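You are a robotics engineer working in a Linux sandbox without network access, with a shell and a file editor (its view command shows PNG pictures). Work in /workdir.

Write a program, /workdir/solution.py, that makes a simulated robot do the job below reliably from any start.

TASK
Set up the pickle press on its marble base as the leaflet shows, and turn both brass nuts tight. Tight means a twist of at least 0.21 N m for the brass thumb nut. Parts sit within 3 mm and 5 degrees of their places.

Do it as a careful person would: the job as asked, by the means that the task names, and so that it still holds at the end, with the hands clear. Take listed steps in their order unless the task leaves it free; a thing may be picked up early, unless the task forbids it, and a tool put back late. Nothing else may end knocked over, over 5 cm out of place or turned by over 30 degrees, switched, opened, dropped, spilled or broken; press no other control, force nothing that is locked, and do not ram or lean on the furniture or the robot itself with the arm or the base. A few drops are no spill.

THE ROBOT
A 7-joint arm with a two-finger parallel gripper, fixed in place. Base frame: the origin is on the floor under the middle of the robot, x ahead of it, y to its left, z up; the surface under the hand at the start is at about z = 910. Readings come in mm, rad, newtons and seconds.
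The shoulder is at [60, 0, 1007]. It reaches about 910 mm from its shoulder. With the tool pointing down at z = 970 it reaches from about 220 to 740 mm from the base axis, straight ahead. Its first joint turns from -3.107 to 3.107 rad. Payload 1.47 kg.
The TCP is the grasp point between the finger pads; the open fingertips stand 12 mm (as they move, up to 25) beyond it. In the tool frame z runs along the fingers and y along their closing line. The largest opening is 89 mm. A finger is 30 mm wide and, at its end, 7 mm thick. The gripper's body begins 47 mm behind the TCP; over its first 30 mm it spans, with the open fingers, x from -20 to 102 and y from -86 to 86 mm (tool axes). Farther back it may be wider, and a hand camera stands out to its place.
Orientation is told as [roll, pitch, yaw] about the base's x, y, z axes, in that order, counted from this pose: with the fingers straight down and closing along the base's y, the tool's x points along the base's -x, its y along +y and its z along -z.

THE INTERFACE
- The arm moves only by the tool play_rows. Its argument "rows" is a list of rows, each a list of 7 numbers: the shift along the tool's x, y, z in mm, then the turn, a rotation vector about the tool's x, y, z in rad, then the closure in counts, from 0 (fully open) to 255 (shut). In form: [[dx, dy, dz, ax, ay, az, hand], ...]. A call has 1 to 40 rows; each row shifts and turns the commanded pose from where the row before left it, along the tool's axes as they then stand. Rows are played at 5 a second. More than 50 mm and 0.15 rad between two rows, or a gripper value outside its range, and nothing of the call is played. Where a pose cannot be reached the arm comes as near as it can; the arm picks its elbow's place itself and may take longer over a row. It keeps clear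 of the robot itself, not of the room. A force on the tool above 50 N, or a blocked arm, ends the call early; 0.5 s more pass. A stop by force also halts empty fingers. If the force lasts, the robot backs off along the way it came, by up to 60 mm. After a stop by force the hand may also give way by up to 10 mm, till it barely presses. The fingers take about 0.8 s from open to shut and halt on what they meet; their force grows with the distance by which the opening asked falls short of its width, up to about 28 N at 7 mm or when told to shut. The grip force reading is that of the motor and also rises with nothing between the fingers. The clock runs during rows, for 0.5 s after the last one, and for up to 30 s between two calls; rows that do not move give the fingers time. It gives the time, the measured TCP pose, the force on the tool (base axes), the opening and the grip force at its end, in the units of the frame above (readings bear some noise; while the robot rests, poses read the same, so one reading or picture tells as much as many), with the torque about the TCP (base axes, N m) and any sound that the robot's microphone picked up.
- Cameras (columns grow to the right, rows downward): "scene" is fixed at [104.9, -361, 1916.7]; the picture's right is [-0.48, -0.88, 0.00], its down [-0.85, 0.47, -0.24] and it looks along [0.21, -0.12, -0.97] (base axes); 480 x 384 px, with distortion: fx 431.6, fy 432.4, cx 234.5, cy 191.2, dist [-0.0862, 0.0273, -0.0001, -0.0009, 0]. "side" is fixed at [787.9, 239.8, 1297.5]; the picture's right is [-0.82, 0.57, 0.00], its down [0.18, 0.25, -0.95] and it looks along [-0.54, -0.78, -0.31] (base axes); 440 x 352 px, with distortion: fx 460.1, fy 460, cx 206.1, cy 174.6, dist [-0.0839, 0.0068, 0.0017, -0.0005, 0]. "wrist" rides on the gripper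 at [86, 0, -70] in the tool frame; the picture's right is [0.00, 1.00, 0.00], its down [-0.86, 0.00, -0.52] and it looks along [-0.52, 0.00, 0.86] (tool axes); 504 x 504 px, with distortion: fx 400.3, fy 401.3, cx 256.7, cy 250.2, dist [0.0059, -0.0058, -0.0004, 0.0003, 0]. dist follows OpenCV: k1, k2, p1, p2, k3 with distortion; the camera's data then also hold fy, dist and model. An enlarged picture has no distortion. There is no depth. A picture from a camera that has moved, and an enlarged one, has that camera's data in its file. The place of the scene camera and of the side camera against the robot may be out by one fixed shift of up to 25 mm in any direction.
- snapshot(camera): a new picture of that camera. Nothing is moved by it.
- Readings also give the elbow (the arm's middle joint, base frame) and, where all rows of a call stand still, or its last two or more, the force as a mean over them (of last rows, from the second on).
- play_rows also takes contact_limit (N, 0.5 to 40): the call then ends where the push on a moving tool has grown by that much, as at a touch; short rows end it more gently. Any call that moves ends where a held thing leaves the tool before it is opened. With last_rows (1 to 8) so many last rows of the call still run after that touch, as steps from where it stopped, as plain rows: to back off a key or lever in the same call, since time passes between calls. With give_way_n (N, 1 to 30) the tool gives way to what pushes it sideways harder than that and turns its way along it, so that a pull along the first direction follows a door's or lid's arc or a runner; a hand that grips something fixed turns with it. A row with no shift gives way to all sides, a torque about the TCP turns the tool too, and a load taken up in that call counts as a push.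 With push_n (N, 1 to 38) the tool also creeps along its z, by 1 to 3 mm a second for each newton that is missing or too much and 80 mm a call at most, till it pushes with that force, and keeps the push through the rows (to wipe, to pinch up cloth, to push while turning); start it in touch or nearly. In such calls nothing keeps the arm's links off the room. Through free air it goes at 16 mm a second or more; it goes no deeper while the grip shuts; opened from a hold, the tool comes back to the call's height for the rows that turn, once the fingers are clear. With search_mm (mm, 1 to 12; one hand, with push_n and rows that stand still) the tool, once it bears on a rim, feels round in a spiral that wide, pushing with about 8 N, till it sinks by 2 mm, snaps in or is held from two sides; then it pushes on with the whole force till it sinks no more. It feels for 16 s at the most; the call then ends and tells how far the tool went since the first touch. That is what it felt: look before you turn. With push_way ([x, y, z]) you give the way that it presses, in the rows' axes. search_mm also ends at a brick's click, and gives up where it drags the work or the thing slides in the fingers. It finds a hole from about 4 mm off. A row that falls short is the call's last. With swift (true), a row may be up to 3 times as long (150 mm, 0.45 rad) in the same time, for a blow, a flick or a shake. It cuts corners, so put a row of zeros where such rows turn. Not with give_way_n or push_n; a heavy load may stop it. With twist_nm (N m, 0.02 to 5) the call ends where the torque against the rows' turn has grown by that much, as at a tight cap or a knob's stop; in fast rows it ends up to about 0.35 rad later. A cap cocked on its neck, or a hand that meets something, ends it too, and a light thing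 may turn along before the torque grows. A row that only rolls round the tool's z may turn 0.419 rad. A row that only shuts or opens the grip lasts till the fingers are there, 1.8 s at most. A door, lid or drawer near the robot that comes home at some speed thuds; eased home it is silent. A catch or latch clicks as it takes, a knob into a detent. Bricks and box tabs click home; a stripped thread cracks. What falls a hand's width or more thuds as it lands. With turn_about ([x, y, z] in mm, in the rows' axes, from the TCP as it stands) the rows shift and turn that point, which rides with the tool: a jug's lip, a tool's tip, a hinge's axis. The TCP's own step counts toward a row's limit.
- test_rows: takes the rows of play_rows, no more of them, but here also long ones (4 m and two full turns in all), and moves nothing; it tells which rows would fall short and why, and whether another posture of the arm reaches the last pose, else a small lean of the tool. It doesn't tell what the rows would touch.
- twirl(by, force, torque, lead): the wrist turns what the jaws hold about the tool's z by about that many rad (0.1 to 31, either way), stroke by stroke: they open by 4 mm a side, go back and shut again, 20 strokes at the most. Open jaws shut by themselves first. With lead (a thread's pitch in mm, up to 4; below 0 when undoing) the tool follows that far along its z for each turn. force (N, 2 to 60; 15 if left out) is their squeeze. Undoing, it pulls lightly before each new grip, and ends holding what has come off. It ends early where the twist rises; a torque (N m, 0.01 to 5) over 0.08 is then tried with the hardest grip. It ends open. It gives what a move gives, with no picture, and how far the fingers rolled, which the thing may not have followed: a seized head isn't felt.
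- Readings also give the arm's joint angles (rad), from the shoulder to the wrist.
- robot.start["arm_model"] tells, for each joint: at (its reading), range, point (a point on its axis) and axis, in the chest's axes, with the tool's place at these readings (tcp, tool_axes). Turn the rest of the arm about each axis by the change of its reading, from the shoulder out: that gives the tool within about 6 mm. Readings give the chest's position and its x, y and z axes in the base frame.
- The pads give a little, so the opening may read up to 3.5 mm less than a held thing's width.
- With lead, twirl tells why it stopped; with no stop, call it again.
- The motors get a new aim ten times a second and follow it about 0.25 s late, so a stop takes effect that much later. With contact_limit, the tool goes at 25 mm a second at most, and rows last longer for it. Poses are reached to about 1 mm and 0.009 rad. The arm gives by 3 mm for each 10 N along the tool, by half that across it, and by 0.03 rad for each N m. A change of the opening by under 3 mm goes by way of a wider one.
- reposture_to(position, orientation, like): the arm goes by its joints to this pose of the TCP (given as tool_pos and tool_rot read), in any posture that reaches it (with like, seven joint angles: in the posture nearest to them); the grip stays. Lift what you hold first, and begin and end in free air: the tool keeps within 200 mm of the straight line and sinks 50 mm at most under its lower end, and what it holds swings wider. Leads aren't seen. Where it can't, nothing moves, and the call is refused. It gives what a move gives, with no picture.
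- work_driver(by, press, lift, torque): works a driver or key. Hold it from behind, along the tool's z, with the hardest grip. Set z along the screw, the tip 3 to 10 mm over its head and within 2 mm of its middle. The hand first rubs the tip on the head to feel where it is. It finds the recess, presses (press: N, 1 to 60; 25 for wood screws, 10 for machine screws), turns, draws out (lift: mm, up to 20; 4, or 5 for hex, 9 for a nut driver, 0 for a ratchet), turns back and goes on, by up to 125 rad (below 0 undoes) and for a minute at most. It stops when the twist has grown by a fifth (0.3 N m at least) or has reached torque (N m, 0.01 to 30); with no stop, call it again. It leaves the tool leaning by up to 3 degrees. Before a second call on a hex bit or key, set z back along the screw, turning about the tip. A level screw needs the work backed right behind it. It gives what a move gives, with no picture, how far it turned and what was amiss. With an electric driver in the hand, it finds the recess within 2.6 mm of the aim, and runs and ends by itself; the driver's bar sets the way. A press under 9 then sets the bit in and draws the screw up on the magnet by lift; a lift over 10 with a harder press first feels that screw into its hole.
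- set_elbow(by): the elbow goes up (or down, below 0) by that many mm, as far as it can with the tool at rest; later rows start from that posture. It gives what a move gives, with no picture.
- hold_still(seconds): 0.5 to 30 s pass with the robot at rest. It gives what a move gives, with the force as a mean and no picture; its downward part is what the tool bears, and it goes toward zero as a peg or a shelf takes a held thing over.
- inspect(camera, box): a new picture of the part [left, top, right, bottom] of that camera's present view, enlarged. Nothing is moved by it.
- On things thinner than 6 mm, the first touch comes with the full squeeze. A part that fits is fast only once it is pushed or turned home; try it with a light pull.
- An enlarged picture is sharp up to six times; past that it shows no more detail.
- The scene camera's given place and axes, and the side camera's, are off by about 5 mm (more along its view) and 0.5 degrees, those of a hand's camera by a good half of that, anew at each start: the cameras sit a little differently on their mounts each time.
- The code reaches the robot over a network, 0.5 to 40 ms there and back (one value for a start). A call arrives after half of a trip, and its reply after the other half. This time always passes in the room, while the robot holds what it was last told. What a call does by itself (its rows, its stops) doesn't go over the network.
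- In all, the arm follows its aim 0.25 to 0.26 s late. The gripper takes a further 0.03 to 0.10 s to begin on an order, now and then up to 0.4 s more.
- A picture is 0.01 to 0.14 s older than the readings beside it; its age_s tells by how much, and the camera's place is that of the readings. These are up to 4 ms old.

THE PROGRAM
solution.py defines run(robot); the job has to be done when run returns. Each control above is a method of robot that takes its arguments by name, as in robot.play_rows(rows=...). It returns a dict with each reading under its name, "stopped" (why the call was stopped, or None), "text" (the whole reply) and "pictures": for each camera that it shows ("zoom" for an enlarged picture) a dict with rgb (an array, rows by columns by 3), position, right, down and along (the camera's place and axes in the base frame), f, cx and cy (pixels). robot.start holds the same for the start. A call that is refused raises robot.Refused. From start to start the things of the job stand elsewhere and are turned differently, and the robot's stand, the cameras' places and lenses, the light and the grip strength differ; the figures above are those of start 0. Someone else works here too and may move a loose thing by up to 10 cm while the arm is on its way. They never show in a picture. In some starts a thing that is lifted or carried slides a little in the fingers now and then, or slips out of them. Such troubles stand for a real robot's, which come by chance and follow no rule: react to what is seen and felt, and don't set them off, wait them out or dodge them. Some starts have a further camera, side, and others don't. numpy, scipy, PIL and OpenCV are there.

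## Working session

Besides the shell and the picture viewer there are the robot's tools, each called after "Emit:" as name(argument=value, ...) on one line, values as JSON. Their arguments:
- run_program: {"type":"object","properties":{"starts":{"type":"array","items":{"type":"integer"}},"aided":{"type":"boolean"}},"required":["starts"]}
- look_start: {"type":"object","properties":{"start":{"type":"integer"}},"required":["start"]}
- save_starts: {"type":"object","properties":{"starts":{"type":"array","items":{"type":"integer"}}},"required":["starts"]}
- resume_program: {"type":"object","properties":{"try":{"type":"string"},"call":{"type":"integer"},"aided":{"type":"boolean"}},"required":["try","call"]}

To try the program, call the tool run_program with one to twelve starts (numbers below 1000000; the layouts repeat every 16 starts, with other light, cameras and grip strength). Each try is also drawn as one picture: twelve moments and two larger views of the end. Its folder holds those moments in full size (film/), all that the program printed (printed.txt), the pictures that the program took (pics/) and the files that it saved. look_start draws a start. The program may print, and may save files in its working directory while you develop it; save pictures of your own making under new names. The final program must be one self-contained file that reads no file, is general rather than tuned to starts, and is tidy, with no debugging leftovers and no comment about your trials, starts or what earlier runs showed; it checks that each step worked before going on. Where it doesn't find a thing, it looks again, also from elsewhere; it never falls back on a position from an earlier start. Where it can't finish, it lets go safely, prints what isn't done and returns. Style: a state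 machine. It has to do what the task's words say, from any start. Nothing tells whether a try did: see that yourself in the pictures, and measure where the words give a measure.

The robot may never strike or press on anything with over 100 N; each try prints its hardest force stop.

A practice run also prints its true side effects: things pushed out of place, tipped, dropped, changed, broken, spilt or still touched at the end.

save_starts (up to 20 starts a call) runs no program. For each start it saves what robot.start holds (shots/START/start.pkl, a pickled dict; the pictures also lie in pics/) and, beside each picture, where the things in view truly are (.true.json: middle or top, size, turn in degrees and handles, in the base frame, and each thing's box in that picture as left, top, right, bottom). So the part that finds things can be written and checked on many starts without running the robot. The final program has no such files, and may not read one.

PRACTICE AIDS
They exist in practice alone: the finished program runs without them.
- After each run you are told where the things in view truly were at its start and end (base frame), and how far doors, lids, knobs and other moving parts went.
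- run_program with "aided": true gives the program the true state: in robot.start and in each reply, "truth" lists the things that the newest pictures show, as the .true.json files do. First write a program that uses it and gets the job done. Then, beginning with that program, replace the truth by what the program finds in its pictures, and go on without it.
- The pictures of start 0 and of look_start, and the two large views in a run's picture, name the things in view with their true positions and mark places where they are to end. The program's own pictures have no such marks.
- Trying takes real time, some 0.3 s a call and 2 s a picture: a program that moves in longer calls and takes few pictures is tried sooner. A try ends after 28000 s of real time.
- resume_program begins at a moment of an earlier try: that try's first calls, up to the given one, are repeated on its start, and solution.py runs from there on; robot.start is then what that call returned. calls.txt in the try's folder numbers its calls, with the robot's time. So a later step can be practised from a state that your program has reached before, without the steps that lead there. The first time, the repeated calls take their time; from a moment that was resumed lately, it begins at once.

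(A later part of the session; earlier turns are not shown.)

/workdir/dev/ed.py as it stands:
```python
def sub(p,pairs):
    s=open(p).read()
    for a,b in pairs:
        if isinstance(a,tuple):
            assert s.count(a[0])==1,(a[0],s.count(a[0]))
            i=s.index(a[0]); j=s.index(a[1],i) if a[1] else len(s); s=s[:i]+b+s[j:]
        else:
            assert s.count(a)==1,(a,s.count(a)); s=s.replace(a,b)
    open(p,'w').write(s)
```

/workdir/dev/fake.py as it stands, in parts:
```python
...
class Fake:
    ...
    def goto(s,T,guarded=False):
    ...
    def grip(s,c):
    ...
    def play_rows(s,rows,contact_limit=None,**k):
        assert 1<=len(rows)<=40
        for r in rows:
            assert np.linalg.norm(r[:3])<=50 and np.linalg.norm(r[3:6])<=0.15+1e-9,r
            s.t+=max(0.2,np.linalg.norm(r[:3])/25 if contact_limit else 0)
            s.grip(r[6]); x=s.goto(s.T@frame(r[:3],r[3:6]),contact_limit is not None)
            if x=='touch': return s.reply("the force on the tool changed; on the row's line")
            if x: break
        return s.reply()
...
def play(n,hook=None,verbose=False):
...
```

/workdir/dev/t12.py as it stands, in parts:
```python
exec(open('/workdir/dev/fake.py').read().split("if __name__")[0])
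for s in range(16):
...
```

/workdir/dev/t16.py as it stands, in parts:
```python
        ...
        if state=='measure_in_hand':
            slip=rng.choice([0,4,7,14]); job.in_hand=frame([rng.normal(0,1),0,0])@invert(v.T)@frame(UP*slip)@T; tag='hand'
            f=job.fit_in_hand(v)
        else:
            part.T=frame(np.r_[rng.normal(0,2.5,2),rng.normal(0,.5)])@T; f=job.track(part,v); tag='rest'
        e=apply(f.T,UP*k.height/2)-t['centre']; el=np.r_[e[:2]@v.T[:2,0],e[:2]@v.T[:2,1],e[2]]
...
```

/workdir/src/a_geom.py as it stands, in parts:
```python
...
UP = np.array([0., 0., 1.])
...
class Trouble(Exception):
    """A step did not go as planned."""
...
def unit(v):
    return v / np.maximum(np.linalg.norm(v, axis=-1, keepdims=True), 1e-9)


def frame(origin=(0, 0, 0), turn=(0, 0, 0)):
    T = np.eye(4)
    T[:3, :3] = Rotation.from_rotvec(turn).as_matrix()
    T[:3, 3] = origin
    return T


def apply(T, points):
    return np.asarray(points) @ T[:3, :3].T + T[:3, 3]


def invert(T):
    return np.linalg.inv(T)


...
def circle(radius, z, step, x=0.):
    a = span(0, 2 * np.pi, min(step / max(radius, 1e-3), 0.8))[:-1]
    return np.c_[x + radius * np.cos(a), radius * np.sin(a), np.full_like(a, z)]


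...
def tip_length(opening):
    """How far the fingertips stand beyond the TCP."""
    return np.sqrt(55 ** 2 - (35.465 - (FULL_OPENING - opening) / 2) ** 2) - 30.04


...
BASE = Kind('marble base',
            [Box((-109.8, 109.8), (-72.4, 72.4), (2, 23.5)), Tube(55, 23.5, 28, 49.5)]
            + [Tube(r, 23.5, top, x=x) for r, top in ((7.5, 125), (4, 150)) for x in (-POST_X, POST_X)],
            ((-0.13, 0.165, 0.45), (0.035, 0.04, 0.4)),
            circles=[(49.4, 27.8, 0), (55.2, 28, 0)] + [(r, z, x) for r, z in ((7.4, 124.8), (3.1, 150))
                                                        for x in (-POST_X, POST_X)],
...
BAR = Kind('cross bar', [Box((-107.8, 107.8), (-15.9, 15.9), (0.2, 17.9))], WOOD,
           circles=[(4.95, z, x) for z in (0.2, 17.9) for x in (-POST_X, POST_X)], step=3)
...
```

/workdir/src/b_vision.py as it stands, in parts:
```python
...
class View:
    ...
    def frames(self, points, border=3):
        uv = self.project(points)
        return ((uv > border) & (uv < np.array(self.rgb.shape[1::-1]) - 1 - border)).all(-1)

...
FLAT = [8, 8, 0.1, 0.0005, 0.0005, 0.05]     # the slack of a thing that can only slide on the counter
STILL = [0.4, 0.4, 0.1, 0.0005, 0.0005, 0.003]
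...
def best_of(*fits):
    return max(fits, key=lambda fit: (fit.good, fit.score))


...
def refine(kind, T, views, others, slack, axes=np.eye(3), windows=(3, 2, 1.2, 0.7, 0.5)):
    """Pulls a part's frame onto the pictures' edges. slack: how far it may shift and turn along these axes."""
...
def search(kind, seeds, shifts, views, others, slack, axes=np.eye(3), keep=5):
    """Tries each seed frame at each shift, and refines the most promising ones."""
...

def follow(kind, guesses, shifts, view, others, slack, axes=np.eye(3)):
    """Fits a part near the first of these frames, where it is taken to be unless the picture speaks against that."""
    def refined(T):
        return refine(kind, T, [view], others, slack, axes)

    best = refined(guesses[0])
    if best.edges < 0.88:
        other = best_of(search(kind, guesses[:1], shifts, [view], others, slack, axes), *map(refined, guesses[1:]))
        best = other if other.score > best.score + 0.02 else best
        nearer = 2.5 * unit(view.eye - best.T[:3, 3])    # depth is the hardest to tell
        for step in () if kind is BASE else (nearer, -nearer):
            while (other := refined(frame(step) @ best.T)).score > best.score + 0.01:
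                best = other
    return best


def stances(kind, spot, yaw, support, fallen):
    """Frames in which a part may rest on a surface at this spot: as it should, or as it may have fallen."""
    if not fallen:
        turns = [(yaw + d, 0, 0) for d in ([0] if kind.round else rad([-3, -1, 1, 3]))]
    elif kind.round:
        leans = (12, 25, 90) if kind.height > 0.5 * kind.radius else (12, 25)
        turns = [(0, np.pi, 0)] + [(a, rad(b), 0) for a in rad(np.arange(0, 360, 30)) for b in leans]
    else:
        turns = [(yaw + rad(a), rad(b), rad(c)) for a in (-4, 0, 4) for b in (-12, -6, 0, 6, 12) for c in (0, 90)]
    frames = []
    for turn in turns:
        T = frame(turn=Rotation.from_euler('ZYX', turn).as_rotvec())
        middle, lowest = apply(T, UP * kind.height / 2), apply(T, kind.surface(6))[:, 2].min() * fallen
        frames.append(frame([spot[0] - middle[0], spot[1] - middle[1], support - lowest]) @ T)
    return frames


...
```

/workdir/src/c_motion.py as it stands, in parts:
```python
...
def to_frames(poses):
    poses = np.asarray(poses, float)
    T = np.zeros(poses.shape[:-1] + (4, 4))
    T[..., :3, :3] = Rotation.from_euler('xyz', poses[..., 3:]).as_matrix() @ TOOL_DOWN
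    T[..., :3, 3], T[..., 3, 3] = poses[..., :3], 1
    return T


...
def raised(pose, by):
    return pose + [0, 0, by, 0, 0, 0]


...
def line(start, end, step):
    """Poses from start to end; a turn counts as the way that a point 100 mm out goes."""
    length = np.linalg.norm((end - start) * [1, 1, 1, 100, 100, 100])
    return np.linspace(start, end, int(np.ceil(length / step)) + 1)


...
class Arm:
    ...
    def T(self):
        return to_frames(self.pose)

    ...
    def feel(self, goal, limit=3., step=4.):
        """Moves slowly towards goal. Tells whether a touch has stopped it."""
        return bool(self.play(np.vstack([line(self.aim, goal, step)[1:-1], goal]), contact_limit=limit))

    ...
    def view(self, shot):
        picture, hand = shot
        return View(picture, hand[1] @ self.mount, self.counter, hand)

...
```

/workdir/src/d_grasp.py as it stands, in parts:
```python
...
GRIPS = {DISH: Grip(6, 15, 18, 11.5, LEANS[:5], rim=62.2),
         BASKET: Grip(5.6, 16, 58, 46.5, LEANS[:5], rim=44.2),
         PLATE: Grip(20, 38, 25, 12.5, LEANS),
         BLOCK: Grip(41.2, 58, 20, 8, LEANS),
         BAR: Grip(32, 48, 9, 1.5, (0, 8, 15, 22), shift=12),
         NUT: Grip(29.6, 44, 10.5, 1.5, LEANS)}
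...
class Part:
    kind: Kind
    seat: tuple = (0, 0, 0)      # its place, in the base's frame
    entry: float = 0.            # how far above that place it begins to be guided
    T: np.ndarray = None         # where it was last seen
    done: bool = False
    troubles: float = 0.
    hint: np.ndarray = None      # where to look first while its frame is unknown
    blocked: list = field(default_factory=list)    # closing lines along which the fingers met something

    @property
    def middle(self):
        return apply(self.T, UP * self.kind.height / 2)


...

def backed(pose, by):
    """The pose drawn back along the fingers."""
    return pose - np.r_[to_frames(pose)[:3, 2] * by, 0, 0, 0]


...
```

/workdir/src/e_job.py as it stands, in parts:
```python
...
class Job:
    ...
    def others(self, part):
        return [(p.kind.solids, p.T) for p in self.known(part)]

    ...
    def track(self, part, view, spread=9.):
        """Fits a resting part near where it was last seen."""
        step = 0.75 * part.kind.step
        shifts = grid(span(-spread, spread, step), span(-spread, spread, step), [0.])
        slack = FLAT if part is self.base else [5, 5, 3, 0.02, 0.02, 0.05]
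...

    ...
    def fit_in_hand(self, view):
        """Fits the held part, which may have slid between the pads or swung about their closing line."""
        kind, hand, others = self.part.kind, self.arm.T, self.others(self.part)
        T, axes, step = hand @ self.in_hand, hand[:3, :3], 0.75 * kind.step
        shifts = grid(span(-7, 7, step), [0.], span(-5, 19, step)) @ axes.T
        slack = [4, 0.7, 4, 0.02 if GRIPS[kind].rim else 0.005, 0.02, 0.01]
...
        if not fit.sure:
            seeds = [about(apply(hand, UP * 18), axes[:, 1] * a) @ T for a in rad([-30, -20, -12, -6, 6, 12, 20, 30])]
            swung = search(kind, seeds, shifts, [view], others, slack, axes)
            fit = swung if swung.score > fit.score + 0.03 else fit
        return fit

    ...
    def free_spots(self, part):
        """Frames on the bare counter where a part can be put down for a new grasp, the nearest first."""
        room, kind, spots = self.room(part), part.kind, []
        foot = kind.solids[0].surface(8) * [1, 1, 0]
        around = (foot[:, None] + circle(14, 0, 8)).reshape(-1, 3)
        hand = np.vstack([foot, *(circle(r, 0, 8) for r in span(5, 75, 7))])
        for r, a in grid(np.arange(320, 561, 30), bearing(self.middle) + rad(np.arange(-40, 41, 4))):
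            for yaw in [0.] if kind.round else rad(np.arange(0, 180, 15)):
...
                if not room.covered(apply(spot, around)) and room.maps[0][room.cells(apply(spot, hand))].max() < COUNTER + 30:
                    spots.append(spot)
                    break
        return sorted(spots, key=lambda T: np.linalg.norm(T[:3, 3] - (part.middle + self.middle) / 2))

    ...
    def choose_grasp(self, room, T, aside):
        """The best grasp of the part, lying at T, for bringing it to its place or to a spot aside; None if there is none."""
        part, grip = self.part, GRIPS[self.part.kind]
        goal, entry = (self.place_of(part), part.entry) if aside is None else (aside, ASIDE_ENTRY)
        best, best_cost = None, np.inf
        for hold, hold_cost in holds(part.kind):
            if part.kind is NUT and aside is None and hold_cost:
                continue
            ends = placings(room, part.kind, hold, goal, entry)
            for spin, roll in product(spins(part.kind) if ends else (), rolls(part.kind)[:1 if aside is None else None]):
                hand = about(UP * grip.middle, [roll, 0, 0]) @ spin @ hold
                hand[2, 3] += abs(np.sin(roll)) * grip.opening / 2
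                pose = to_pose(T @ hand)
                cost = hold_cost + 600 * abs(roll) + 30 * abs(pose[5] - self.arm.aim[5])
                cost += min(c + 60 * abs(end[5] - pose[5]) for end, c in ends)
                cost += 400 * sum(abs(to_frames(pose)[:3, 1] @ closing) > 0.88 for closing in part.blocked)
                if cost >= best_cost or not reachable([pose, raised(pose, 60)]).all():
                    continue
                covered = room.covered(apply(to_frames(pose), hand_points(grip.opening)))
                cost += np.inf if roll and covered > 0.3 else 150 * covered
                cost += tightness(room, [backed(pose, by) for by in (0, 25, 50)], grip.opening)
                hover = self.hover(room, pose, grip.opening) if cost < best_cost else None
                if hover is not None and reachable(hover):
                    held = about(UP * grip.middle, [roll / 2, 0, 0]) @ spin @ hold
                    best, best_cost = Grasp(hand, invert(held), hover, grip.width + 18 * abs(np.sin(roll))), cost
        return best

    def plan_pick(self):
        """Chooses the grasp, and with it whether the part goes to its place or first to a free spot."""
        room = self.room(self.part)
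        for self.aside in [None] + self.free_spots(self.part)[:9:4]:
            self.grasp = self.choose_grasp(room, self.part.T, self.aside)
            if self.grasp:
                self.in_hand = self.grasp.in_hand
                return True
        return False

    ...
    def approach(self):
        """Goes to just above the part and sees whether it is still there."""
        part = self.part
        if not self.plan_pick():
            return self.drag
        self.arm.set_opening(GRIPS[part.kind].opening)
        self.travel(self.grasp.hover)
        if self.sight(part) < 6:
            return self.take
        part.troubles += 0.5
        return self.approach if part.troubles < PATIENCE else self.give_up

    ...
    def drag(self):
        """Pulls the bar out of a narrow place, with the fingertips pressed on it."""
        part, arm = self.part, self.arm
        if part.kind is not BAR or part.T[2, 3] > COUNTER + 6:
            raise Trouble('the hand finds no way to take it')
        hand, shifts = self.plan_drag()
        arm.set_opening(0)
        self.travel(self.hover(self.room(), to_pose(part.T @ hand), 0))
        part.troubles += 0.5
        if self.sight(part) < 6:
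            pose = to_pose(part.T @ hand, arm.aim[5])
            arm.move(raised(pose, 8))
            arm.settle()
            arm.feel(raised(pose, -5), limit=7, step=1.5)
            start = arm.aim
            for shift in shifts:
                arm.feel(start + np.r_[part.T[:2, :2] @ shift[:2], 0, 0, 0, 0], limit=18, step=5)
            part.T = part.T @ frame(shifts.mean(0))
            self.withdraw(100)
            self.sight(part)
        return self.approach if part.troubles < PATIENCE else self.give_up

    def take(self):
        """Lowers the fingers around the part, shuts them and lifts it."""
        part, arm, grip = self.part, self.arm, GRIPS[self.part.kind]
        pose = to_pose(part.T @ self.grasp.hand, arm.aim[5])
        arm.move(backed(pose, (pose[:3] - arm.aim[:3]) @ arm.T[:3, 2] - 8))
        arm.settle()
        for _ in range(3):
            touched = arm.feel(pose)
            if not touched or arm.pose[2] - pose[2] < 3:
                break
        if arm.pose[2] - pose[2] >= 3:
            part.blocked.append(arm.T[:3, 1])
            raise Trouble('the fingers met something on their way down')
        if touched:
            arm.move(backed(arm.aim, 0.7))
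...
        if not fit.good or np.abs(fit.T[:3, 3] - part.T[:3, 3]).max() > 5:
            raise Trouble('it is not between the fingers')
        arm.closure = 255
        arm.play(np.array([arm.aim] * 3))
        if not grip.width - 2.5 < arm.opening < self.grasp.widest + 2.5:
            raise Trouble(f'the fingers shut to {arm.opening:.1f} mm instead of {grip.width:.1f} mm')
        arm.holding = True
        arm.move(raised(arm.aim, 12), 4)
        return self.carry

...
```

```bash
cd /workdir && python - <<'EOF'
exec(open('/workdir/dev/ed.py').read())
sub('/workdir/src/b_vision.py',[
(("def follow(kind","def stances("),'''def follow(kind, guesses, shifts, view, others, tight, slack, axes=np.eye(3)):
    """Fits a part near the first of these frames. It keeps within the tight slack unless the picture speaks against that."""
    def refined(T):
        return refine(kind, T, [view], others, slack, axes)

    still = refine(kind, guesses[0], [view], others, tight, axes)
    if still.edges > 0.87:
        return still
    best = best_of(search(kind, guesses[:1], shifts, [view], others, slack, axes), *map(refined, guesses))
    nearer = 2.5 * unit(view.eye - best.T[:3, 3])    # depth is the hardest to tell
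    for step in () if kind is BASE else (nearer, -nearer):
        while (other := refined(frame(step) @ best.T)).score > best.score + 0.01:
            best = other
    return best if best.score > still.score + 0.04 else still


'''),
])
sub('/workdir/src/e_job.py',[
("""        slack = FLAT if part is self.base else [5, 5, 3, 0.02, 0.02, 0.05]
        return follow(part.kind, [part.T], shifts, view, self.others(part), slack)""",
"""        slacks = (STILL, FLAT) if part is self.base else ([3, 3, 0.3, 0.002, 0.002, 0.05], [5, 5, 3, 0.02, 0.02, 0.05])
        return follow(part.kind, [part.T], shifts, view, self.others(part), *slacks)"""),
("""        slack = [4, 0.7, 4, 0.02 if GRIPS[kind].rim else 0.005, 0.02, 0.01]
        fit = follow(kind, [frame(-UP * slid) @ T for slid in range(0, 19, 3)], shifts, view, others, slack, axes)""",
"""        sag = 0.015 if GRIPS[kind].rim else 0.003
        tight, slack = [0.5, 0.5, 0.25, sag, 0.004, 0.005], [4, 0.7, 4, sag, 0.02, 0.01]
        fit = follow(kind, [frame(-UP * slid) @ T for slid in range(0, 19, 3)], shifts, view, others, tight, slack, axes)"""),
("""            raise Trouble('it is not between the fingers')
        arm.closure = 255
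""","""            raise Trouble('it is not between the fingers')
        part.T, planned = fit.T, self.grasp.in_hand
        self.in_hand = frame((invert(arm.T) @ part.T - planned)[:3, 3] * [1, 0, 1]) @ planned
        arm.closure = 255
"""),
("""            if self.grasp:
                self.in_hand = self.grasp.in_hand
                return True""","""            if self.grasp:
                return True"""),
("cost += 400 * sum(abs(to_frames(pose)[:3, 1] @ closing) > 0.88 for closing in part.blocked)",
 "cost += 400 * sum(np.linalg.norm(fingertips(pose, grip.opening) - tip, axis=1).min() < 18 for tip in part.blocked)"),
("part.blocked.append(arm.T[:3, 1])","part.blocked += list(fingertips(pose, grip.opening))"),
("        if not self.plan_pick():\n","        if (part.kind is BAR and len(part.blocked) >= 4) or not self.plan_pick():\n"),
("around = (foot[:, None] + circle(14, 0, 8)).reshape(-1, 3)","around = np.vstack([(foot[:, None] + circle(10, 0, 8)).reshape(-1, 3), circle(52, 0, 4), circle(30, 0, 4)])"),
("""            arm.feel(raised(pose, -5), limit=7, step=1.5)
            start = arm.aim
            for shift in shifts:
                arm.feel(start + np.r_[part.T[:2, :2] @ shift[:2], 0, 0, 0, 0], limit=18, step=5)
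            part.T = part.T @ frame(shifts.mean(0))
""","""            arm.feel(raised(pose, -5), step=1.5)
            corner, end = (arm.aim + np.r_[part.T[:2, :2] @ shift[:2], 0, 0, 0, 0] for shift in shifts)
            way = np.vstack([[arm.aim] * 5, line(arm.aim, corner, 8), line(corner, end, 6)])
            arm.play(way, push_n=8, push_way=[float(c) for c in -arm.T[2, :3]])
            part.T, part.blocked = part.T @ frame(shifts.mean(0)), []
"""),
])
sub('/workdir/src/d_grasp.py',[("# closing lines along which the fingers met something","# where the fingertips were bound when they met something"),
("def backed(pose, by):",'''def fingertips(pose, opening):
    return apply(to_frames(pose), [[0, side * (opening / 2 + 4), tip_length(opening)] for side in (1, -1)])


def backed(pose, by):''')])
sub('/workdir/dev/t16.py',[("slip=rng.choice([0,4,7,14]); job.in_hand=frame([rng.normal(0,1),0,0])","slip=rng.choice([0,0,0,4,7,14]); job.in_hand=frame([rng.normal(0,.4),0,0])"),("tag='hand'","tag='hand' if not slip else 'slid'"),("rng.normal(0,2.5,2),rng.normal(0,.5)","rng.normal(0,1.5,2),rng.normal(0,.4)")])
sub('/workdir/dev/fake.py',[("x=s.goto(s.T@frame(r[:3],r[3:6]),contact_limit is not None)","x=s.goto(s.T@frame(r[:3],r[3:6]),contact_limit is not None or 'push_n' in k)")])
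EOF
(python dev/t16.py 019_start16 019_start18 019_start21 020_start19 > /tmp/a.txt & python dev/t16.py 019_start28 020_start17 020_start22 020_start27 > /tmp/b.txt; wait); cat /tmp/a.txt /tmp/b.txt | grep "BAD\|hand\|time"
```

```text
('cross bar', 'hand') 7 mean [-0.14  0.05  0.05  0.06  0.91] std [0.47 0.2  0.06] min e 0.89
('cucumber basket', 'hand') 7 mean [ 0.01  0.17 -0.07  0.32  0.83] std [0.37 0.28 0.11] min e 0.78
('drip dish', 'hand') 2 mean [-0.42  0.13  0.19  0.84  0.86] std [0.4  0.01 0.05] min e 0.84
('pressing block', 'hand') 7 mean [-0.16  0.22  0.03  0.38  0.85] std [0.41 0.35 0.27] min e 0.83
('thumb nut', 'hand') 11 mean [0.16 0.07 0.13 0.06 0.83] std [0.45 0.24 0.37] min e 0.75
time 141
  BAD 020_start17 98 hand pressing plate e0.78 c0.82 [-3.66 -0.22 -1.25] 0.0
('cross bar', 'hand') 2 mean [-0.49 -0.49  0.04  0.04  0.91] std [0.14 0.23 0.03] min e 0.89
('cucumber basket', 'hand') 4 mean [-0.08  0.03 -0.32  0.62  0.79] std [0.6  0.17 0.29] min e 0.74
('drip dish', 'hand') 8 mean [-0.11  0.02 -0.04  0.35  0.8 ] std [0.43 0.44 0.21] min e 0.77
('pressing block', 'hand') 4 mean [-0.33 -0.08  0.13  0.65  0.84] std [0.62 0.4  0.28] min e 0.81
('pressing plate', 'hand') 4 mean [-0.31  0.32 -0.24  0.1   0.85] std [0.58 0.25 0.36] min e 0.79
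('thumb nut', 'hand') 4 mean [-0.17  0.12  0.07  0.04  0.84] std [0.47 0.33 0.09] min e 0.82
time 135
```

```bash
cd /workdir && ls && wc -l src/*.py && cat build.sh && cat src/e_job.py
```

```text
__pycache__
build.sh
dev
mont.py
o.png
pics
runs
shots
solution.py
src
src_v1
start0
  204 src/a_geom.py
  402 src/b_vision.py
  271 src/c_motion.py
  103 src/d_grasp.py
  561 src/e_job.py
 1541 total
#!/bin/bash
# build.sh [dev [extra.py]]
cd /workdir; cat src/*.py > solution.py
[ "$1" = dev ] && cat dev/wrap.py $2 >> solution.py
python -m py_compile solution.py && wc -l solution.py

# ---------------------------------------------------------------- the job

THREAD_LEAD, THREAD_LENGTH, TIGHT = 1.25, 6.5, 0.32
# Where the camera looks during the survey: the spot (outwards and leftwards from the base), the hand's yaw from
# the base's bearing, and its lean.
SURVEY = [(40, 110, 16, 0), (0, 200, 30, -8), (-20, 240, 70, 15), (-140, 240, 70, 15), (-170, 0, 160, -22),
          (-140, -260, 290, 15), (-20, -260, 290, 15), (0, -220, 330, -8), (40, -110, 344, 0)]
NUDGES = [(0, 0), (0, 0), (0.7, 0), (-0.4, 0.6), (-0.4, -0.6)]    # sideways, for one try after another at setting a part in
ASIDE_GAP, ASIDE_ENTRY = 6., 16.  # a spot aside is planned this far above the counter, and neared from this far above
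PATIENCE = 8                     # troubles with one part before the job is given up


def within_reach(pose):
    """The nearest pose along the line from the shoulder that the arm reaches with ease."""
    out = np.r_[unit(pose[:2] - SHOULDER[:2]), 0, 0, 0, 0]
    for shift in sorted(range(-400, 200, 10), key=abs):
        if reachable(pose + shift * out, EASY_REACH - 3):
            return pose + shift * out
    raise Trouble('that place is out of reach')


class Job:
    """The state machine: each state is a method that returns the next one."""

    def __init__(self, robot):
        self.robot, self.arm = robot, Arm(robot)
        self.base = Part(BASE)
        self.parts = [Part(DISH, (0, 0, 24), 4), Part(BASKET, (0, 0, 29), 6), Part(PLATE, (0, 0, 73.5), 22),
                      Part(BLOCK, (0, 0, 84.5), 26), Part(BAR, (0, 0, 125), 25),
                      Part(NUT, (POST_X, 0, 149.5), 0.5), Part(NUT, (-POST_X, 0, 149.5), 0.5)]
        self.part = self.base        # the part being worked on
        self.planes, self.bare = [], None
        self.middle = None           # the middle of the workplace
        self.grasp = None
        self.in_hand = None          # the part's frame in the tool frame, as last measured
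        self.aside = None            # where the part is being put, if not in its place
        self.final = None            # the hand's pose for letting go of it
        self.trouble = None

    def run(self):
        state = self.survey
        while state:
            try:
                state = state()
            except Trouble as trouble:
                print(f'{self.part.kind.name}: {trouble}')
                self.trouble = trouble
                self.part.troubles += 1
                state = self.recover if self.part.troubles < PATIENCE else self.give_up

    # ------------------------------------------------------------ what is known

    def known(self, but=None):
        return [p for p in [self.base] + self.parts if p.T is not None and p is not but]

    def others(self, part):
        return [(p.kind.solids, p.T) for p in self.known(part)]

    def room(self, without=None):
        return Room(self.middle, self.planes, self.bare, self.known(without))

    def floor(self, but=None):
        """The height above which nothing loose can be, even if it has been moved unseen."""
        return max([COUNTER + 40] + [COUNTER + 24 + p.kind.height for p in self.parts if not p.done and p is not but])

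    def place_of(self, part):
        """The frame in which a part belongs: on the base's axis, as far as the part that guides it allows."""
        goal = self.base.T @ frame(part.seat)
        if part.kind in (BASKET, PLATE, BLOCK):
            off = (self.parts[self.parts.index(part) - 1].T[:3, 3] - goal[:3, 3]) * [1, 1, 0]
            goal[:3, 3] += off - unit(off) * min(np.linalg.norm(off), 0.6)
        return goal

    def goal(self):
        return self.place_of(self.part) if self.aside is None else self.aside

    def misplaced(self, part, T, sunk=0.):
        """How far a frame is from the part's place: sideways at the farthest end, upwards, and in tilt."""
        place = self.base.T @ frame(part.seat)
        ends = np.array([[0, 0, 0.]] if part.kind.round else [[POST_X, 0, 0], [-POST_X, 0, 0]])
        apart = [np.linalg.norm((apply(T, e) - apply(place, ends))[:, :2], axis=1).max() for e in (ends, -ends)]
        return min(apart), T[2, 3] - place[2, 3] + sunk, tilt(T)

    def surroundings(self, part, by):
        return (apply(part.T, part.kind.surface(6))[::5, None] + by * np.vstack([np.eye(3), -np.eye(3)])).reshape(-1, 3)

    def track(self, part, view, spread=9.):
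        """Fits a resting part near where it was last seen."""
        step = 0.75 * part.kind.step
        shifts = grid(span(-spread, spread, step), span(-spread, spread, step), [0.])
        slacks = (STILL, FLAT) if part is self.base else ([3, 3, 0.3, 0.002, 0.002, 0.05], [5, 5, 3, 0.02, 0.02, 0.05])
        return follow(part.kind, [part.T], shifts, view, self.others(part), *slacks)

    def find_in(self, part, views, may_have_fallen=False):
        """Looks for a part all over these views."""
        taken = [p.middle for p in self.known(part) if p.kind is part.kind]
        fit = find(part.kind, views, self.middle, self.others(part), taken, may_have_fallen)
        if part is self.base and part.T is not None and fit.T[:3, 0] @ part.T[:3, 0] < 0:
            fit.T = fit.T @ frame(turn=UP * np.pi)
        return fit

    def fit_in_hand(self, view):
        """Fits the held part, which may have slid between the pads or swung about their closing line."""
        kind, hand, others = self.part.kind, self.arm.T, self.others(self.part)
        T, axes, step = hand @ self.in_hand, hand[:3, :3], 0.75 * kind.step
        shifts = grid(span(-7, 7, step), [0.], span(-5, 19, step)) @ axes.T
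        sag = 0.015 if GRIPS[kind].rim else 0.003
        tight, slack = [0.5, 0.5, 0.25, sag, 0.004, 0.005], [4, 0.7, 4, sag, 0.02, 0.01]
        fit = follow(kind, [frame(-UP * slid) @ T for slid in range(0, 19, 3)], shifts, view, others, tight, slack, axes)
        if not fit.sure:
            seeds = [about(apply(hand, UP * 18), axes[:, 1] * a) @ T for a in rad([-30, -20, -12, -6, 6, 12, 20, 30])]
            swung = search(kind, seeds, shifts, [view], others, slack, axes)
            fit = swung if swung.score > fit.score + 0.03 else fit
        return fit

    def measure_in_hand(self):
        """Sees how the held part sits in the fingers now."""
        part, arm = self.part, self.arm
        part.T = arm.T @ self.in_hand
        fit = self.fit_in_hand(arm.look(self.surroundings(part, 12)))
        if not fit.good:
            raise Trouble('it cannot be made out between the fingers')
        part.T, self.in_hand = fit.T, invert(arm.T) @ fit.T

    def check_press(self):
        """Follows the base, and what is set up on it, if it has been moved."""
        base, view = self.base, self.arm.look()
        still = refine(BASE, base.T, [view], self.others(base), STILL, windows=(1, 0.7, 0.5))
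        if still.edges < 0.55:
            fit = best_of(self.track(base, view, 6), self.find_in(base, [view]))
            if fit.good and fit.edges > still.edges + 0.2:
                motion = fit.T @ invert(base.T)
                for part in [base] + [p for p in self.parts if p.done]:
                    part.T = motion @ part.T

    # ------------------------------------------------------------ moving about

    def travel(self, goal):
        arm = self.arm
        if arm.holding:
            room, floor = self.room(self.part), self.floor(self.part)
            body = held_points(self.part.kind, self.in_hand)
        else:
            room, floor, body = self.room(), self.floor(), hand_points(round(arm.opening))
        arm.follow(room.route(arm.aim, goal, body, floor), 28 if arm.holding else 35)
        arm.settle(goal)

    def look_at(self, target, yaw):
        """Takes the camera to where it sees a target from above, at about this yaw."""
        room, body = self.room(), hand_points(round(self.arm.opening))
        for turn in rad([0, 40, -40, 90, -90, 150, -150]):
            around = bearing(target) + np.clip(yaw + turn - bearing(target), rad(35), rad(325))
            pose = viewpoint(target, around, 0., 300)
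            pose[2] = max(pose[2], room.lowest(pose, body, self.floor())[0])
            if pose[2] < 1200:
                self.travel(within_reach(pose))
                return self.arm.look()
        raise Trouble('there is no room for a look')

    def tour(self):
        """Goes round the workplace, well above it, and takes pictures."""
        arm, ahead = self.arm, bearing(self.middle)
        out, left = np.array([np.cos(ahead), np.sin(ahead), 0]), np.array([-np.sin(ahead), np.cos(ahead), 0])
        arm.set_opening(FULL_OPENING)
        shots = []
        for e, t, yaw, lean in SURVEY[::1 if arm.aim[5] - ahead < np.pi else -1]:
            spot = np.r_[self.middle[:2], COUNTER] + e * out + t * left
            pose = within_reach(viewpoint(spot, ahead + rad(yaw), rad(lean), 400 if lean > -15 else 340))
            if self.bare is not None and not shots:
                self.travel(pose)
            else:
                arm.move(pose, 40)
                arm.settle()
            shots.append(arm.shot())
        return shots

    def withdraw(self, by):
        """Draws the open hand back from a part, upwards as far as the arm reaches."""
        arm = self.arm
        way = line(arm.aim, backed(arm.aim, min(by, 28)), 2)
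        first = way[:max(1, np.cumprod(reachable(way, FULL_REACH)).sum())][-1]
        arm.follow([first[None], within_reach(raised(first, max(by - 28, 0)))[None]], 14)

    # ------------------------------------------------------------ finding things

    def survey(self):
        """Finds the workplace, checks the hand camera's mount, and maps the walls and the parts."""
        arm, picture = self.arm, self.robot.start['pictures']['scene']
        self.middle = View(picture, told_frame(picture)).on_counter([[picture['cx'], picture['cy']]])[0]
        ahead = bearing(self.middle)
        start = np.r_[SHOULDER[0] + 340 * np.cos(ahead), 340 * np.sin(ahead), 1220, 0, 0, 0]
        start[5] = np.clip(arm.aim[5], ahead + rad(20), ahead + rad(340))
        arm.move(start, 40)
        start[5] = ahead + rad(20 if start[5] - ahead < np.pi else 340)
        arm.move(start)
        arm.settle()
        shots = [arm.shot()]
        arm.counter = counter_colour([shots[0][0]])
        fit = self.find_in(self.base, [arm.view(shots[0])])
        if fit.good:
            self.middle = fit.T[:3, 3]
        shots += self.tour()

        pictures = [picture for picture, _ in shots]
        matches = match_pictures(pictures)
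        arm.mount, arm.counter = calibrate(shots, matches, arm.mount), counter_colour(pictures)
        views = [arm.view(shot) for shot in shots]
        for part in [self.base] + self.parts:
            fit = self.find_in(part, views)
            part.T = fit.T if fit.good else None
        if self.base.T is None:
            raise Trouble('it is nowhere to be seen')
        self.base.T = refine(BASE, self.base.T, views, self.others(self.base), FLAT, windows=(1.5, 1, 0.7, 0.5)).T
        self.middle = self.base.T[:3, 3]
        self.planes = steep_planes(triangulate(views, matches), np.array([p.middle for p in self.known()]))
        self.bare = bare_counter(views, map_cells(self.middle))
        return self.next_part

    def next_part(self):
        self.part = next((p for p in self.parts if not p.done), None)
        if self.part is None:
            self.part = self.base
            return self.finish
        return self.locate if self.part.T is None else self.approach

    def locate(self):
        """Looks for the part: first around where it was, from two sides, then all over the counter."""
        part, views = self.part, []
        part.T = None
        if part.hint is not None:
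            self.arm.set_opening(FULL_OPENING)
            spot = np.r_[part.hint[:2], COUNTER + 20]
            for turn in (0, rad(60) * np.sign(bearing(spot) + np.pi - self.arm.aim[5])):
                views.append(self.look_at(spot, self.arm.aim[5] + turn))
        fit = self.find_in(part, views, True) if views else Fit(np.eye(4))
        if not fit.sure:
            views += [self.arm.view(shot) for shot in self.tour()]
            fit = best_of(fit, self.find_in(part, views, True))
        if not fit.good:
            raise Trouble('it is nowhere to be seen')
        part.T, part.blocked = fit.T, []
        return self.approach

    # ------------------------------------------------------------ picking up

    def free_spots(self, part):
        """Frames on the bare counter where a part can be put down for a new grasp, the nearest first."""
        room, kind, spots = self.room(part), part.kind, []
        foot = kind.solids[0].surface(8) * [1, 1, 0]
        around = np.vstack([(foot[:, None] + circle(10, 0, 8)).reshape(-1, 3), circle(52, 0, 4), circle(30, 0, 4)])
        hand = np.vstack([foot, *(circle(r, 0, 8) for r in span(5, 75, 7))])
        for r, a in grid(np.arange(320, 561, 30), bearing(self.middle) + rad(np.arange(-40, 41, 4))):
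            for yaw in [0.] if kind.round else rad(np.arange(0, 180, 15)):
                spot = frame([SHOULDER[0] + r * np.cos(a), r * np.sin(a), COUNTER + ASIDE_GAP], UP * yaw)
                if not room.covered(apply(spot, around)) and room.maps[0][room.cells(apply(spot, hand))].max() < COUNTER + 30:
                    spots.append(spot)
                    break
        return sorted(spots, key=lambda T: np.linalg.norm(T[:3, 3] - (part.middle + self.middle) / 2))

    def hover(self, room, pose, opening):
        """The pose, back along the fingers, from which the hand looks at a part and goes in."""
        poses = np.array([backed(pose, by) for by in range(45, 160, 5)])
        free = poses[:, 2] >= room.lowest(poses, hand_points(opening), self.floor(), margin=6, above=25)
        return poses[free.argmax()] if free.any() else None

    def choose_grasp(self, room, T, aside):
        """The best grasp of the part, lying at T, for bringing it to its place or to a spot aside; None if there is none."""
        part, grip = self.part, GRIPS[self.part.kind]
        goal, entry = (self.place_of(part), part.entry) if aside is None else (aside, ASIDE_ENTRY)
        best, best_cost = None, np.inf
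        for hold, hold_cost in holds(part.kind):
            if part.kind is NUT and aside is None and hold_cost:
                continue
            ends = placings(room, part.kind, hold, goal, entry)
            for spin, roll in product(spins(part.kind) if ends else (), rolls(part.kind)[:1 if aside is None else None]):
                hand = about(UP * grip.middle, [roll, 0, 0]) @ spin @ hold
                hand[2, 3] += abs(np.sin(roll)) * grip.opening / 2
                pose = to_pose(T @ hand)
                cost = hold_cost + 600 * abs(roll) + 30 * abs(pose[5] - self.arm.aim[5])
                cost += min(c + 60 * abs(end[5] - pose[5]) for end, c in ends)
                cost += 400 * sum(np.linalg.norm(fingertips(pose, grip.opening) - tip, axis=1).min() < 18 for tip in part.blocked)
                if cost >= best_cost or not reachable([pose, raised(pose, 60)]).all():
                    continue
                covered = room.covered(apply(to_frames(pose), hand_points(grip.opening)))
                cost += np.inf if roll and covered > 0.3 else 150 * covered
                cost += tightness(room, [backed(pose, by) for by in (0, 25, 50)], grip.opening)
                hover = self.hover(room, pose, grip.opening) if cost < best_cost else None
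                if hover is not None and reachable(hover):
                    held = about(UP * grip.middle, [roll / 2, 0, 0]) @ spin @ hold
                    best, best_cost = Grasp(hand, invert(held), hover, grip.width + 18 * abs(np.sin(roll))), cost
        return best

    def plan_pick(self):
        """Chooses the grasp, and with it whether the part goes to its place or first to a free spot."""
        room = self.room(self.part)
        for self.aside in [None] + self.free_spots(self.part)[:9:4]:
            self.grasp = self.choose_grasp(room, self.part.T, self.aside)
            if self.grasp:
                return True
        return False

    def sight(self, part):
        """Looks whether the part lies where it was last seen. Tells how far it is from there."""
        arm = self.arm
        view = arm.look(self.surroundings(part, 14))
        fit = self.track(part, view)
        if not fit.sure:
            fit = best_of(fit, self.find_in(part, [view, arm.look()]))
        if not fit.good:
            raise Trouble('it is no longer where it was')
        points = np.array([[0, 0, 0], [0, 0, part.kind.height]]) if part.kind.round else part.kind.surface(6)
        moved = np.abs(apply(fit.T, points) - apply(part.T, points)).max()
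        part.T = fit.T
        return moved

    def approach(self):
        """Goes to just above the part and sees whether it is still there."""
        part = self.part
        if (part.kind is BAR and len(part.blocked) >= 4) or not self.plan_pick():
            return self.drag
        self.arm.set_opening(GRIPS[part.kind].opening)
        self.travel(self.grasp.hover)
        if self.sight(part) < 6:
            return self.take
        part.troubles += 0.5
        return self.approach if part.troubles < PATIENCE else self.give_up

    def plan_drag(self):
        """A pull at one end of the bar over bare counter, along its length and then out to one side.

        Gives the hand's frame on the bar and the shifts at the corner and at the end of its way, in the bar's frame.
        """
        T, room = self.part.T, self.room(self.part)
        for length, way, side in product(range(170, -1, -10), (1, -1), (1, -1)):
            swept = np.vstack([grid(way * span(125, 126 + length, 4), span(-8, 8, 4), [0.]),
                               grid(way * span(length + 40, length + 108, 4), side * span(30, 75, 4), [0.])])
            if room.covered(apply(T, swept)) > 0.1:
                continue
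            shifts = np.array([[way * length, 0, 0], [way * length, side * 60, 0]])
            for lean in rad([10, 20, 30]):
                hand = to_frames([way * 70, 0, BAR.height, 0, -lean, -side * np.pi / 2])
                hand[:3, 3] -= hand[:3, :3] @ [-PAD, 0, tip_length(0)]
                start, corner, end = (to_pose(T @ frame(shift) @ hand) for shift in (np.zeros(3), *shifts))
                poses = [backed(start, 60), *line(start, corner, 10), *line(corner, end, 10), backed(end, 60)]
                if reachable(poses).all() and room.clearance(poses, hand_points(0)) == 12:
                    return hand, shifts
        raise Trouble('the hand finds no way to take it')

    def drag(self):
        """Pulls the bar out of a narrow place, with the fingertips pressed on it."""
        part, arm = self.part, self.arm
        if part.kind is not BAR or part.T[2, 3] > COUNTER + 6:
            raise Trouble('the hand finds no way to take it')
        hand, shifts = self.plan_drag()
        arm.set_opening(0)
        self.travel(self.hover(self.room(), to_pose(part.T @ hand), 0))
        part.troubles += 0.5
        if self.sight(part) < 6:
            pose = to_pose(part.T @ hand, arm.aim[5])
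            arm.move(raised(pose, 8))
            arm.settle()
            arm.feel(raised(pose, -5), step=1.5)
            corner, end = (arm.aim + np.r_[part.T[:2, :2] @ shift[:2], 0, 0, 0, 0] for shift in shifts)
            way = np.vstack([[arm.aim] * 5, line(arm.aim, corner, 8), line(corner, end, 6)])
            arm.play(way, push_n=8, push_way=[float(c) for c in -arm.T[2, :3]])
            part.T, part.blocked = part.T @ frame(shifts.mean(0)), []
            self.withdraw(100)
            self.sight(part)
        return self.approach if part.troubles < PATIENCE else self.give_up

    def take(self):
        """Lowers the fingers around the part, shuts them and lifts it."""
        part, arm, grip = self.part, self.arm, GRIPS[self.part.kind]
        pose = to_pose(part.T @ self.grasp.hand, arm.aim[5])
        arm.move(backed(pose, (pose[:3] - arm.aim[:3]) @ arm.T[:3, 2] - 8))
        arm.settle()
        for _ in range(3):
            touched = arm.feel(pose)
            if not touched or arm.pose[2] - pose[2] < 3:
                break
        if arm.pose[2] - pose[2] >= 3:
            part.blocked += list(fingertips(pose, grip.opening))
            raise Trouble('the fingers met something on their way down')
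        if touched:
            arm.move(backed(arm.aim, 0.7))
        fit = self.track(part, arm.look(self.surroundings(part, 10)), 4)
        if not fit.good or np.abs(fit.T[:3, 3] - part.T[:3, 3]).max() > 5:
            raise Trouble('it is not between the fingers')
        part.T, planned = fit.T, self.grasp.in_hand
        self.in_hand = frame((invert(arm.T) @ part.T - planned)[:3, 3] * [1, 0, 1]) @ planned
        arm.closure = 255
        arm.play(np.array([arm.aim] * 3))
        if not grip.width - 2.5 < arm.opening < self.grasp.widest + 2.5:
            raise Trouble(f'the fingers shut to {arm.opening:.1f} mm instead of {grip.width:.1f} mm')
        arm.holding = True
        arm.move(raised(arm.aim, 12), 4)
        return self.carry

    # ------------------------------------------------------------ setting down

    def entry(self):
        return self.part.entry if self.aside is None else ASIDE_ENTRY

    def plan_placing(self):
        part = self.part
        ends = placings(self.room(part), part.kind, invert(self.in_hand), self.goal(), self.entry())
        if not ends:
            raise Trouble('the hand finds no way to set it down')
        self.final = min(ends, key=lambda end: end[1] + 60 * abs(end[0][5] - self.arm.aim[5]))[0]

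    def carry(self):
        """Takes the part to above its place, or as near to that as the arm reaches at a safe height."""
        part = self.part
        self.plan_placing()
        pose = raised(self.final, self.entry() + 10)
        pose[2] = max(pose[2], self.room(part).lowest(pose, held_points(part.kind, self.in_hand), self.floor(part), 6)[0])
        self.travel(within_reach(pose))
        return self.set_down if self.aside is None else self.put_aside

    def aim_at_goal(self):
        """Works out anew the pose that brings the part, as it now sits in the fingers, to its goal."""
        kind, goal, hand = self.part.kind, self.goal(), to_frames(self.final)
        T = hand @ self.in_hand
        lean = np.cross(T[:3, 2], goal[:3, 2])
        hand = frame(turn=unit(lean) * np.arcsin(min(np.linalg.norm(lean), 1))) @ hand
        if not kind.round:
            turn = heading(goal) - heading(hand @ self.in_hand)
            hand = frame(turn=UP * ((turn + np.pi / 2) % np.pi - np.pi / 2)) @ hand
        hand[:3, 3] += goal[:3, 3] - (hand @ self.in_hand)[:3, 3]
        self.final = to_pose(hand, self.final[5])
        if not reachable([self.final, raised(self.final, self.entry() + 3)], FULL_REACH + 1).all():
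            raise Trouble('it sits in the fingers so that its place is out of reach')

    def lower(self):
        """Brings the part over its goal and lowers it until it bears on something."""
        arm, above = self.arm, raised(self.final, self.entry() + 3)
        height = min(max(arm.aim[2], above[2]), above[2] + 3 + 40 * reachable(raised(above, 45)))
        for waypoint in (np.r_[arm.aim[:2], max(arm.aim[2], above[2]), arm.aim[3:]], np.r_[above[:2], height, above[3:]], above):
            if np.abs(waypoint - arm.aim).max() > 0.002:
                arm.feel(waypoint)
        if np.linalg.norm(arm.aim[:3] - above[:3]) > 1.5:
            return
        arm.settle(above)
        seat = self.final if self.aside is None else raised(self.final, -ASIDE_GAP)
        for _ in range(5):
            before = arm.pose[2]
            touched = arm.feel(raised(seat, -4), step=2)
            if not touched or arm.pose[2] - seat[2] < 1.2 or before - arm.pose[2] < 0.7:
                break

    def put_aside(self):
        self.lower()
        self.part.T = frame(self.aside[:3, 3] - UP * ASIDE_GAP, UP * heading(self.arm.T @ self.in_hand))
        return self.let_go

    def set_down(self):
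        """Lines the part up with its place and lowers it until it sits."""
        part, arm = self.part, self.arm
        self.measure_in_hand()
        self.check_press()
        for nudge in NUDGES:
            self.aim_at_goal()
            self.final[:2] += nudge
            self.lower()
            self.measure_in_hand()
            off = part.T[:3, 3] - self.goal()[:3, 3]
            if off[2] < 2.2 and np.linalg.norm(off[:2]) < 2.5:
                if part.kind is not NUT:
                    return self.let_go
                if self.caught():
                    return self.screw
        raise Trouble('it does not go into its place')

    def let_go(self):
        part, arm = self.part, self.arm
        arm.set_opening(GRIPS[part.kind].width + 10)
        self.withdraw(60)
        if self.aside is None:
            return self.check_placed
        self.sight(part)
        return self.approach

    def check_placed(self):
        """Sees that the part sits in its place."""
        part, arm = self.part, self.arm
        fit = self.track(part, arm.look(self.surroundings(part, 12)), 6)
        if not fit.good:
            raise Trouble('it is not where it was let go')
        part.T = fit.T
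        self.check_press()
        sideways, upwards, leaning = self.misplaced(part, part.T, THREAD_LENGTH * (part.kind is NUT))
        if sideways > 2.8 or abs(upwards) > 2.8 or leaning > rad(3.5):
            raise Trouble(f'it sits {sideways:.1f} mm beside and {upwards:.1f} mm above its place, '
                          f'tilted by {np.degrees(leaning):.1f} degrees')
        part.done = True
        return self.next_part

    # ------------------------------------------------------------ the nuts

    def caught(self):
        """Pulls lightly at the nut. Tells whether the thread holds it."""
        arm, start = self.arm, self.arm.aim
        held = arm.feel(raised(start, 4), step=1) and arm.pose[2] < start[2] + 2.5
        arm.move(start, 2)
        return held

    def screw(self):
        """Takes the nut anew, square on its stud, and turns it down until it is tight."""
        part, arm, grip = self.part, self.arm, GRIPS[NUT]
        arm.set_opening(grip.opening)
        place, hold = self.place_of(part), next(holds(NUT))[0]
        arm.settle(np.r_[(place @ hold)[:3, 3], 0, 0, arm.aim[5]])
        for _ in range(6):
            stopped = arm.call('twirl', by=31, force=15, torque=TIGHT, lead=THREAD_LEAD)
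            arm.aim = arm.pose
            if stopped:
                break
        self.withdraw(20)
        if 'torque asked' not in stopped:
            raise Trouble('it does not get tight')
        part.T = frame(-UP * THREAD_LENGTH) @ place
        return self.check_placed

    # ------------------------------------------------------------ trouble, and the end

    def recover(self):
        part, arm = self.part, self.arm
        if part is self.base:
            return self.survey
        if arm.holding:
            self.aside = next(iter(self.free_spots(part)), None)
            arm.feel(raised(arm.aim, 5))
            return self.carry
        part.hint = arm.pose[:3] if isinstance(self.trouble, Lost) or part.T is None else part.middle
        if isinstance(self.trouble, Lost):
            part.T = None
            arm.call('hold_still', seconds=1.5)
        arm.set_opening(GRIPS[part.kind].opening)
        self.withdraw(60)
        return self.approach if part.blocked and part.T is not None else self.locate

    def finish(self):
        self.travel(within_reach(np.r_[self.arm.aim[:2], 1180, 0, 0, self.arm.aim[5]]))
        print('The press is set up and both nuts are tight.')

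    def give_up(self):
        """Sets down what the hand holds, and draws the hand away."""
        arm = self.arm
        try:
            if arm.holding:
                arm.feel(raised(arm.aim, COUNTER - 5 - arm.aim[2] + tip_length(arm.opening)))
            arm.set_opening(min(max(arm.opening + 10, 15), FULL_OPENING))
            self.withdraw(100)
        except Trouble as trouble:
            print(f'The hand could not be drawn away: {trouble}')
        print('Not done: ' + ', '.join(p.kind.name for p in self.parts if not p.done))


def run(robot):
    Job(robot).run()
```

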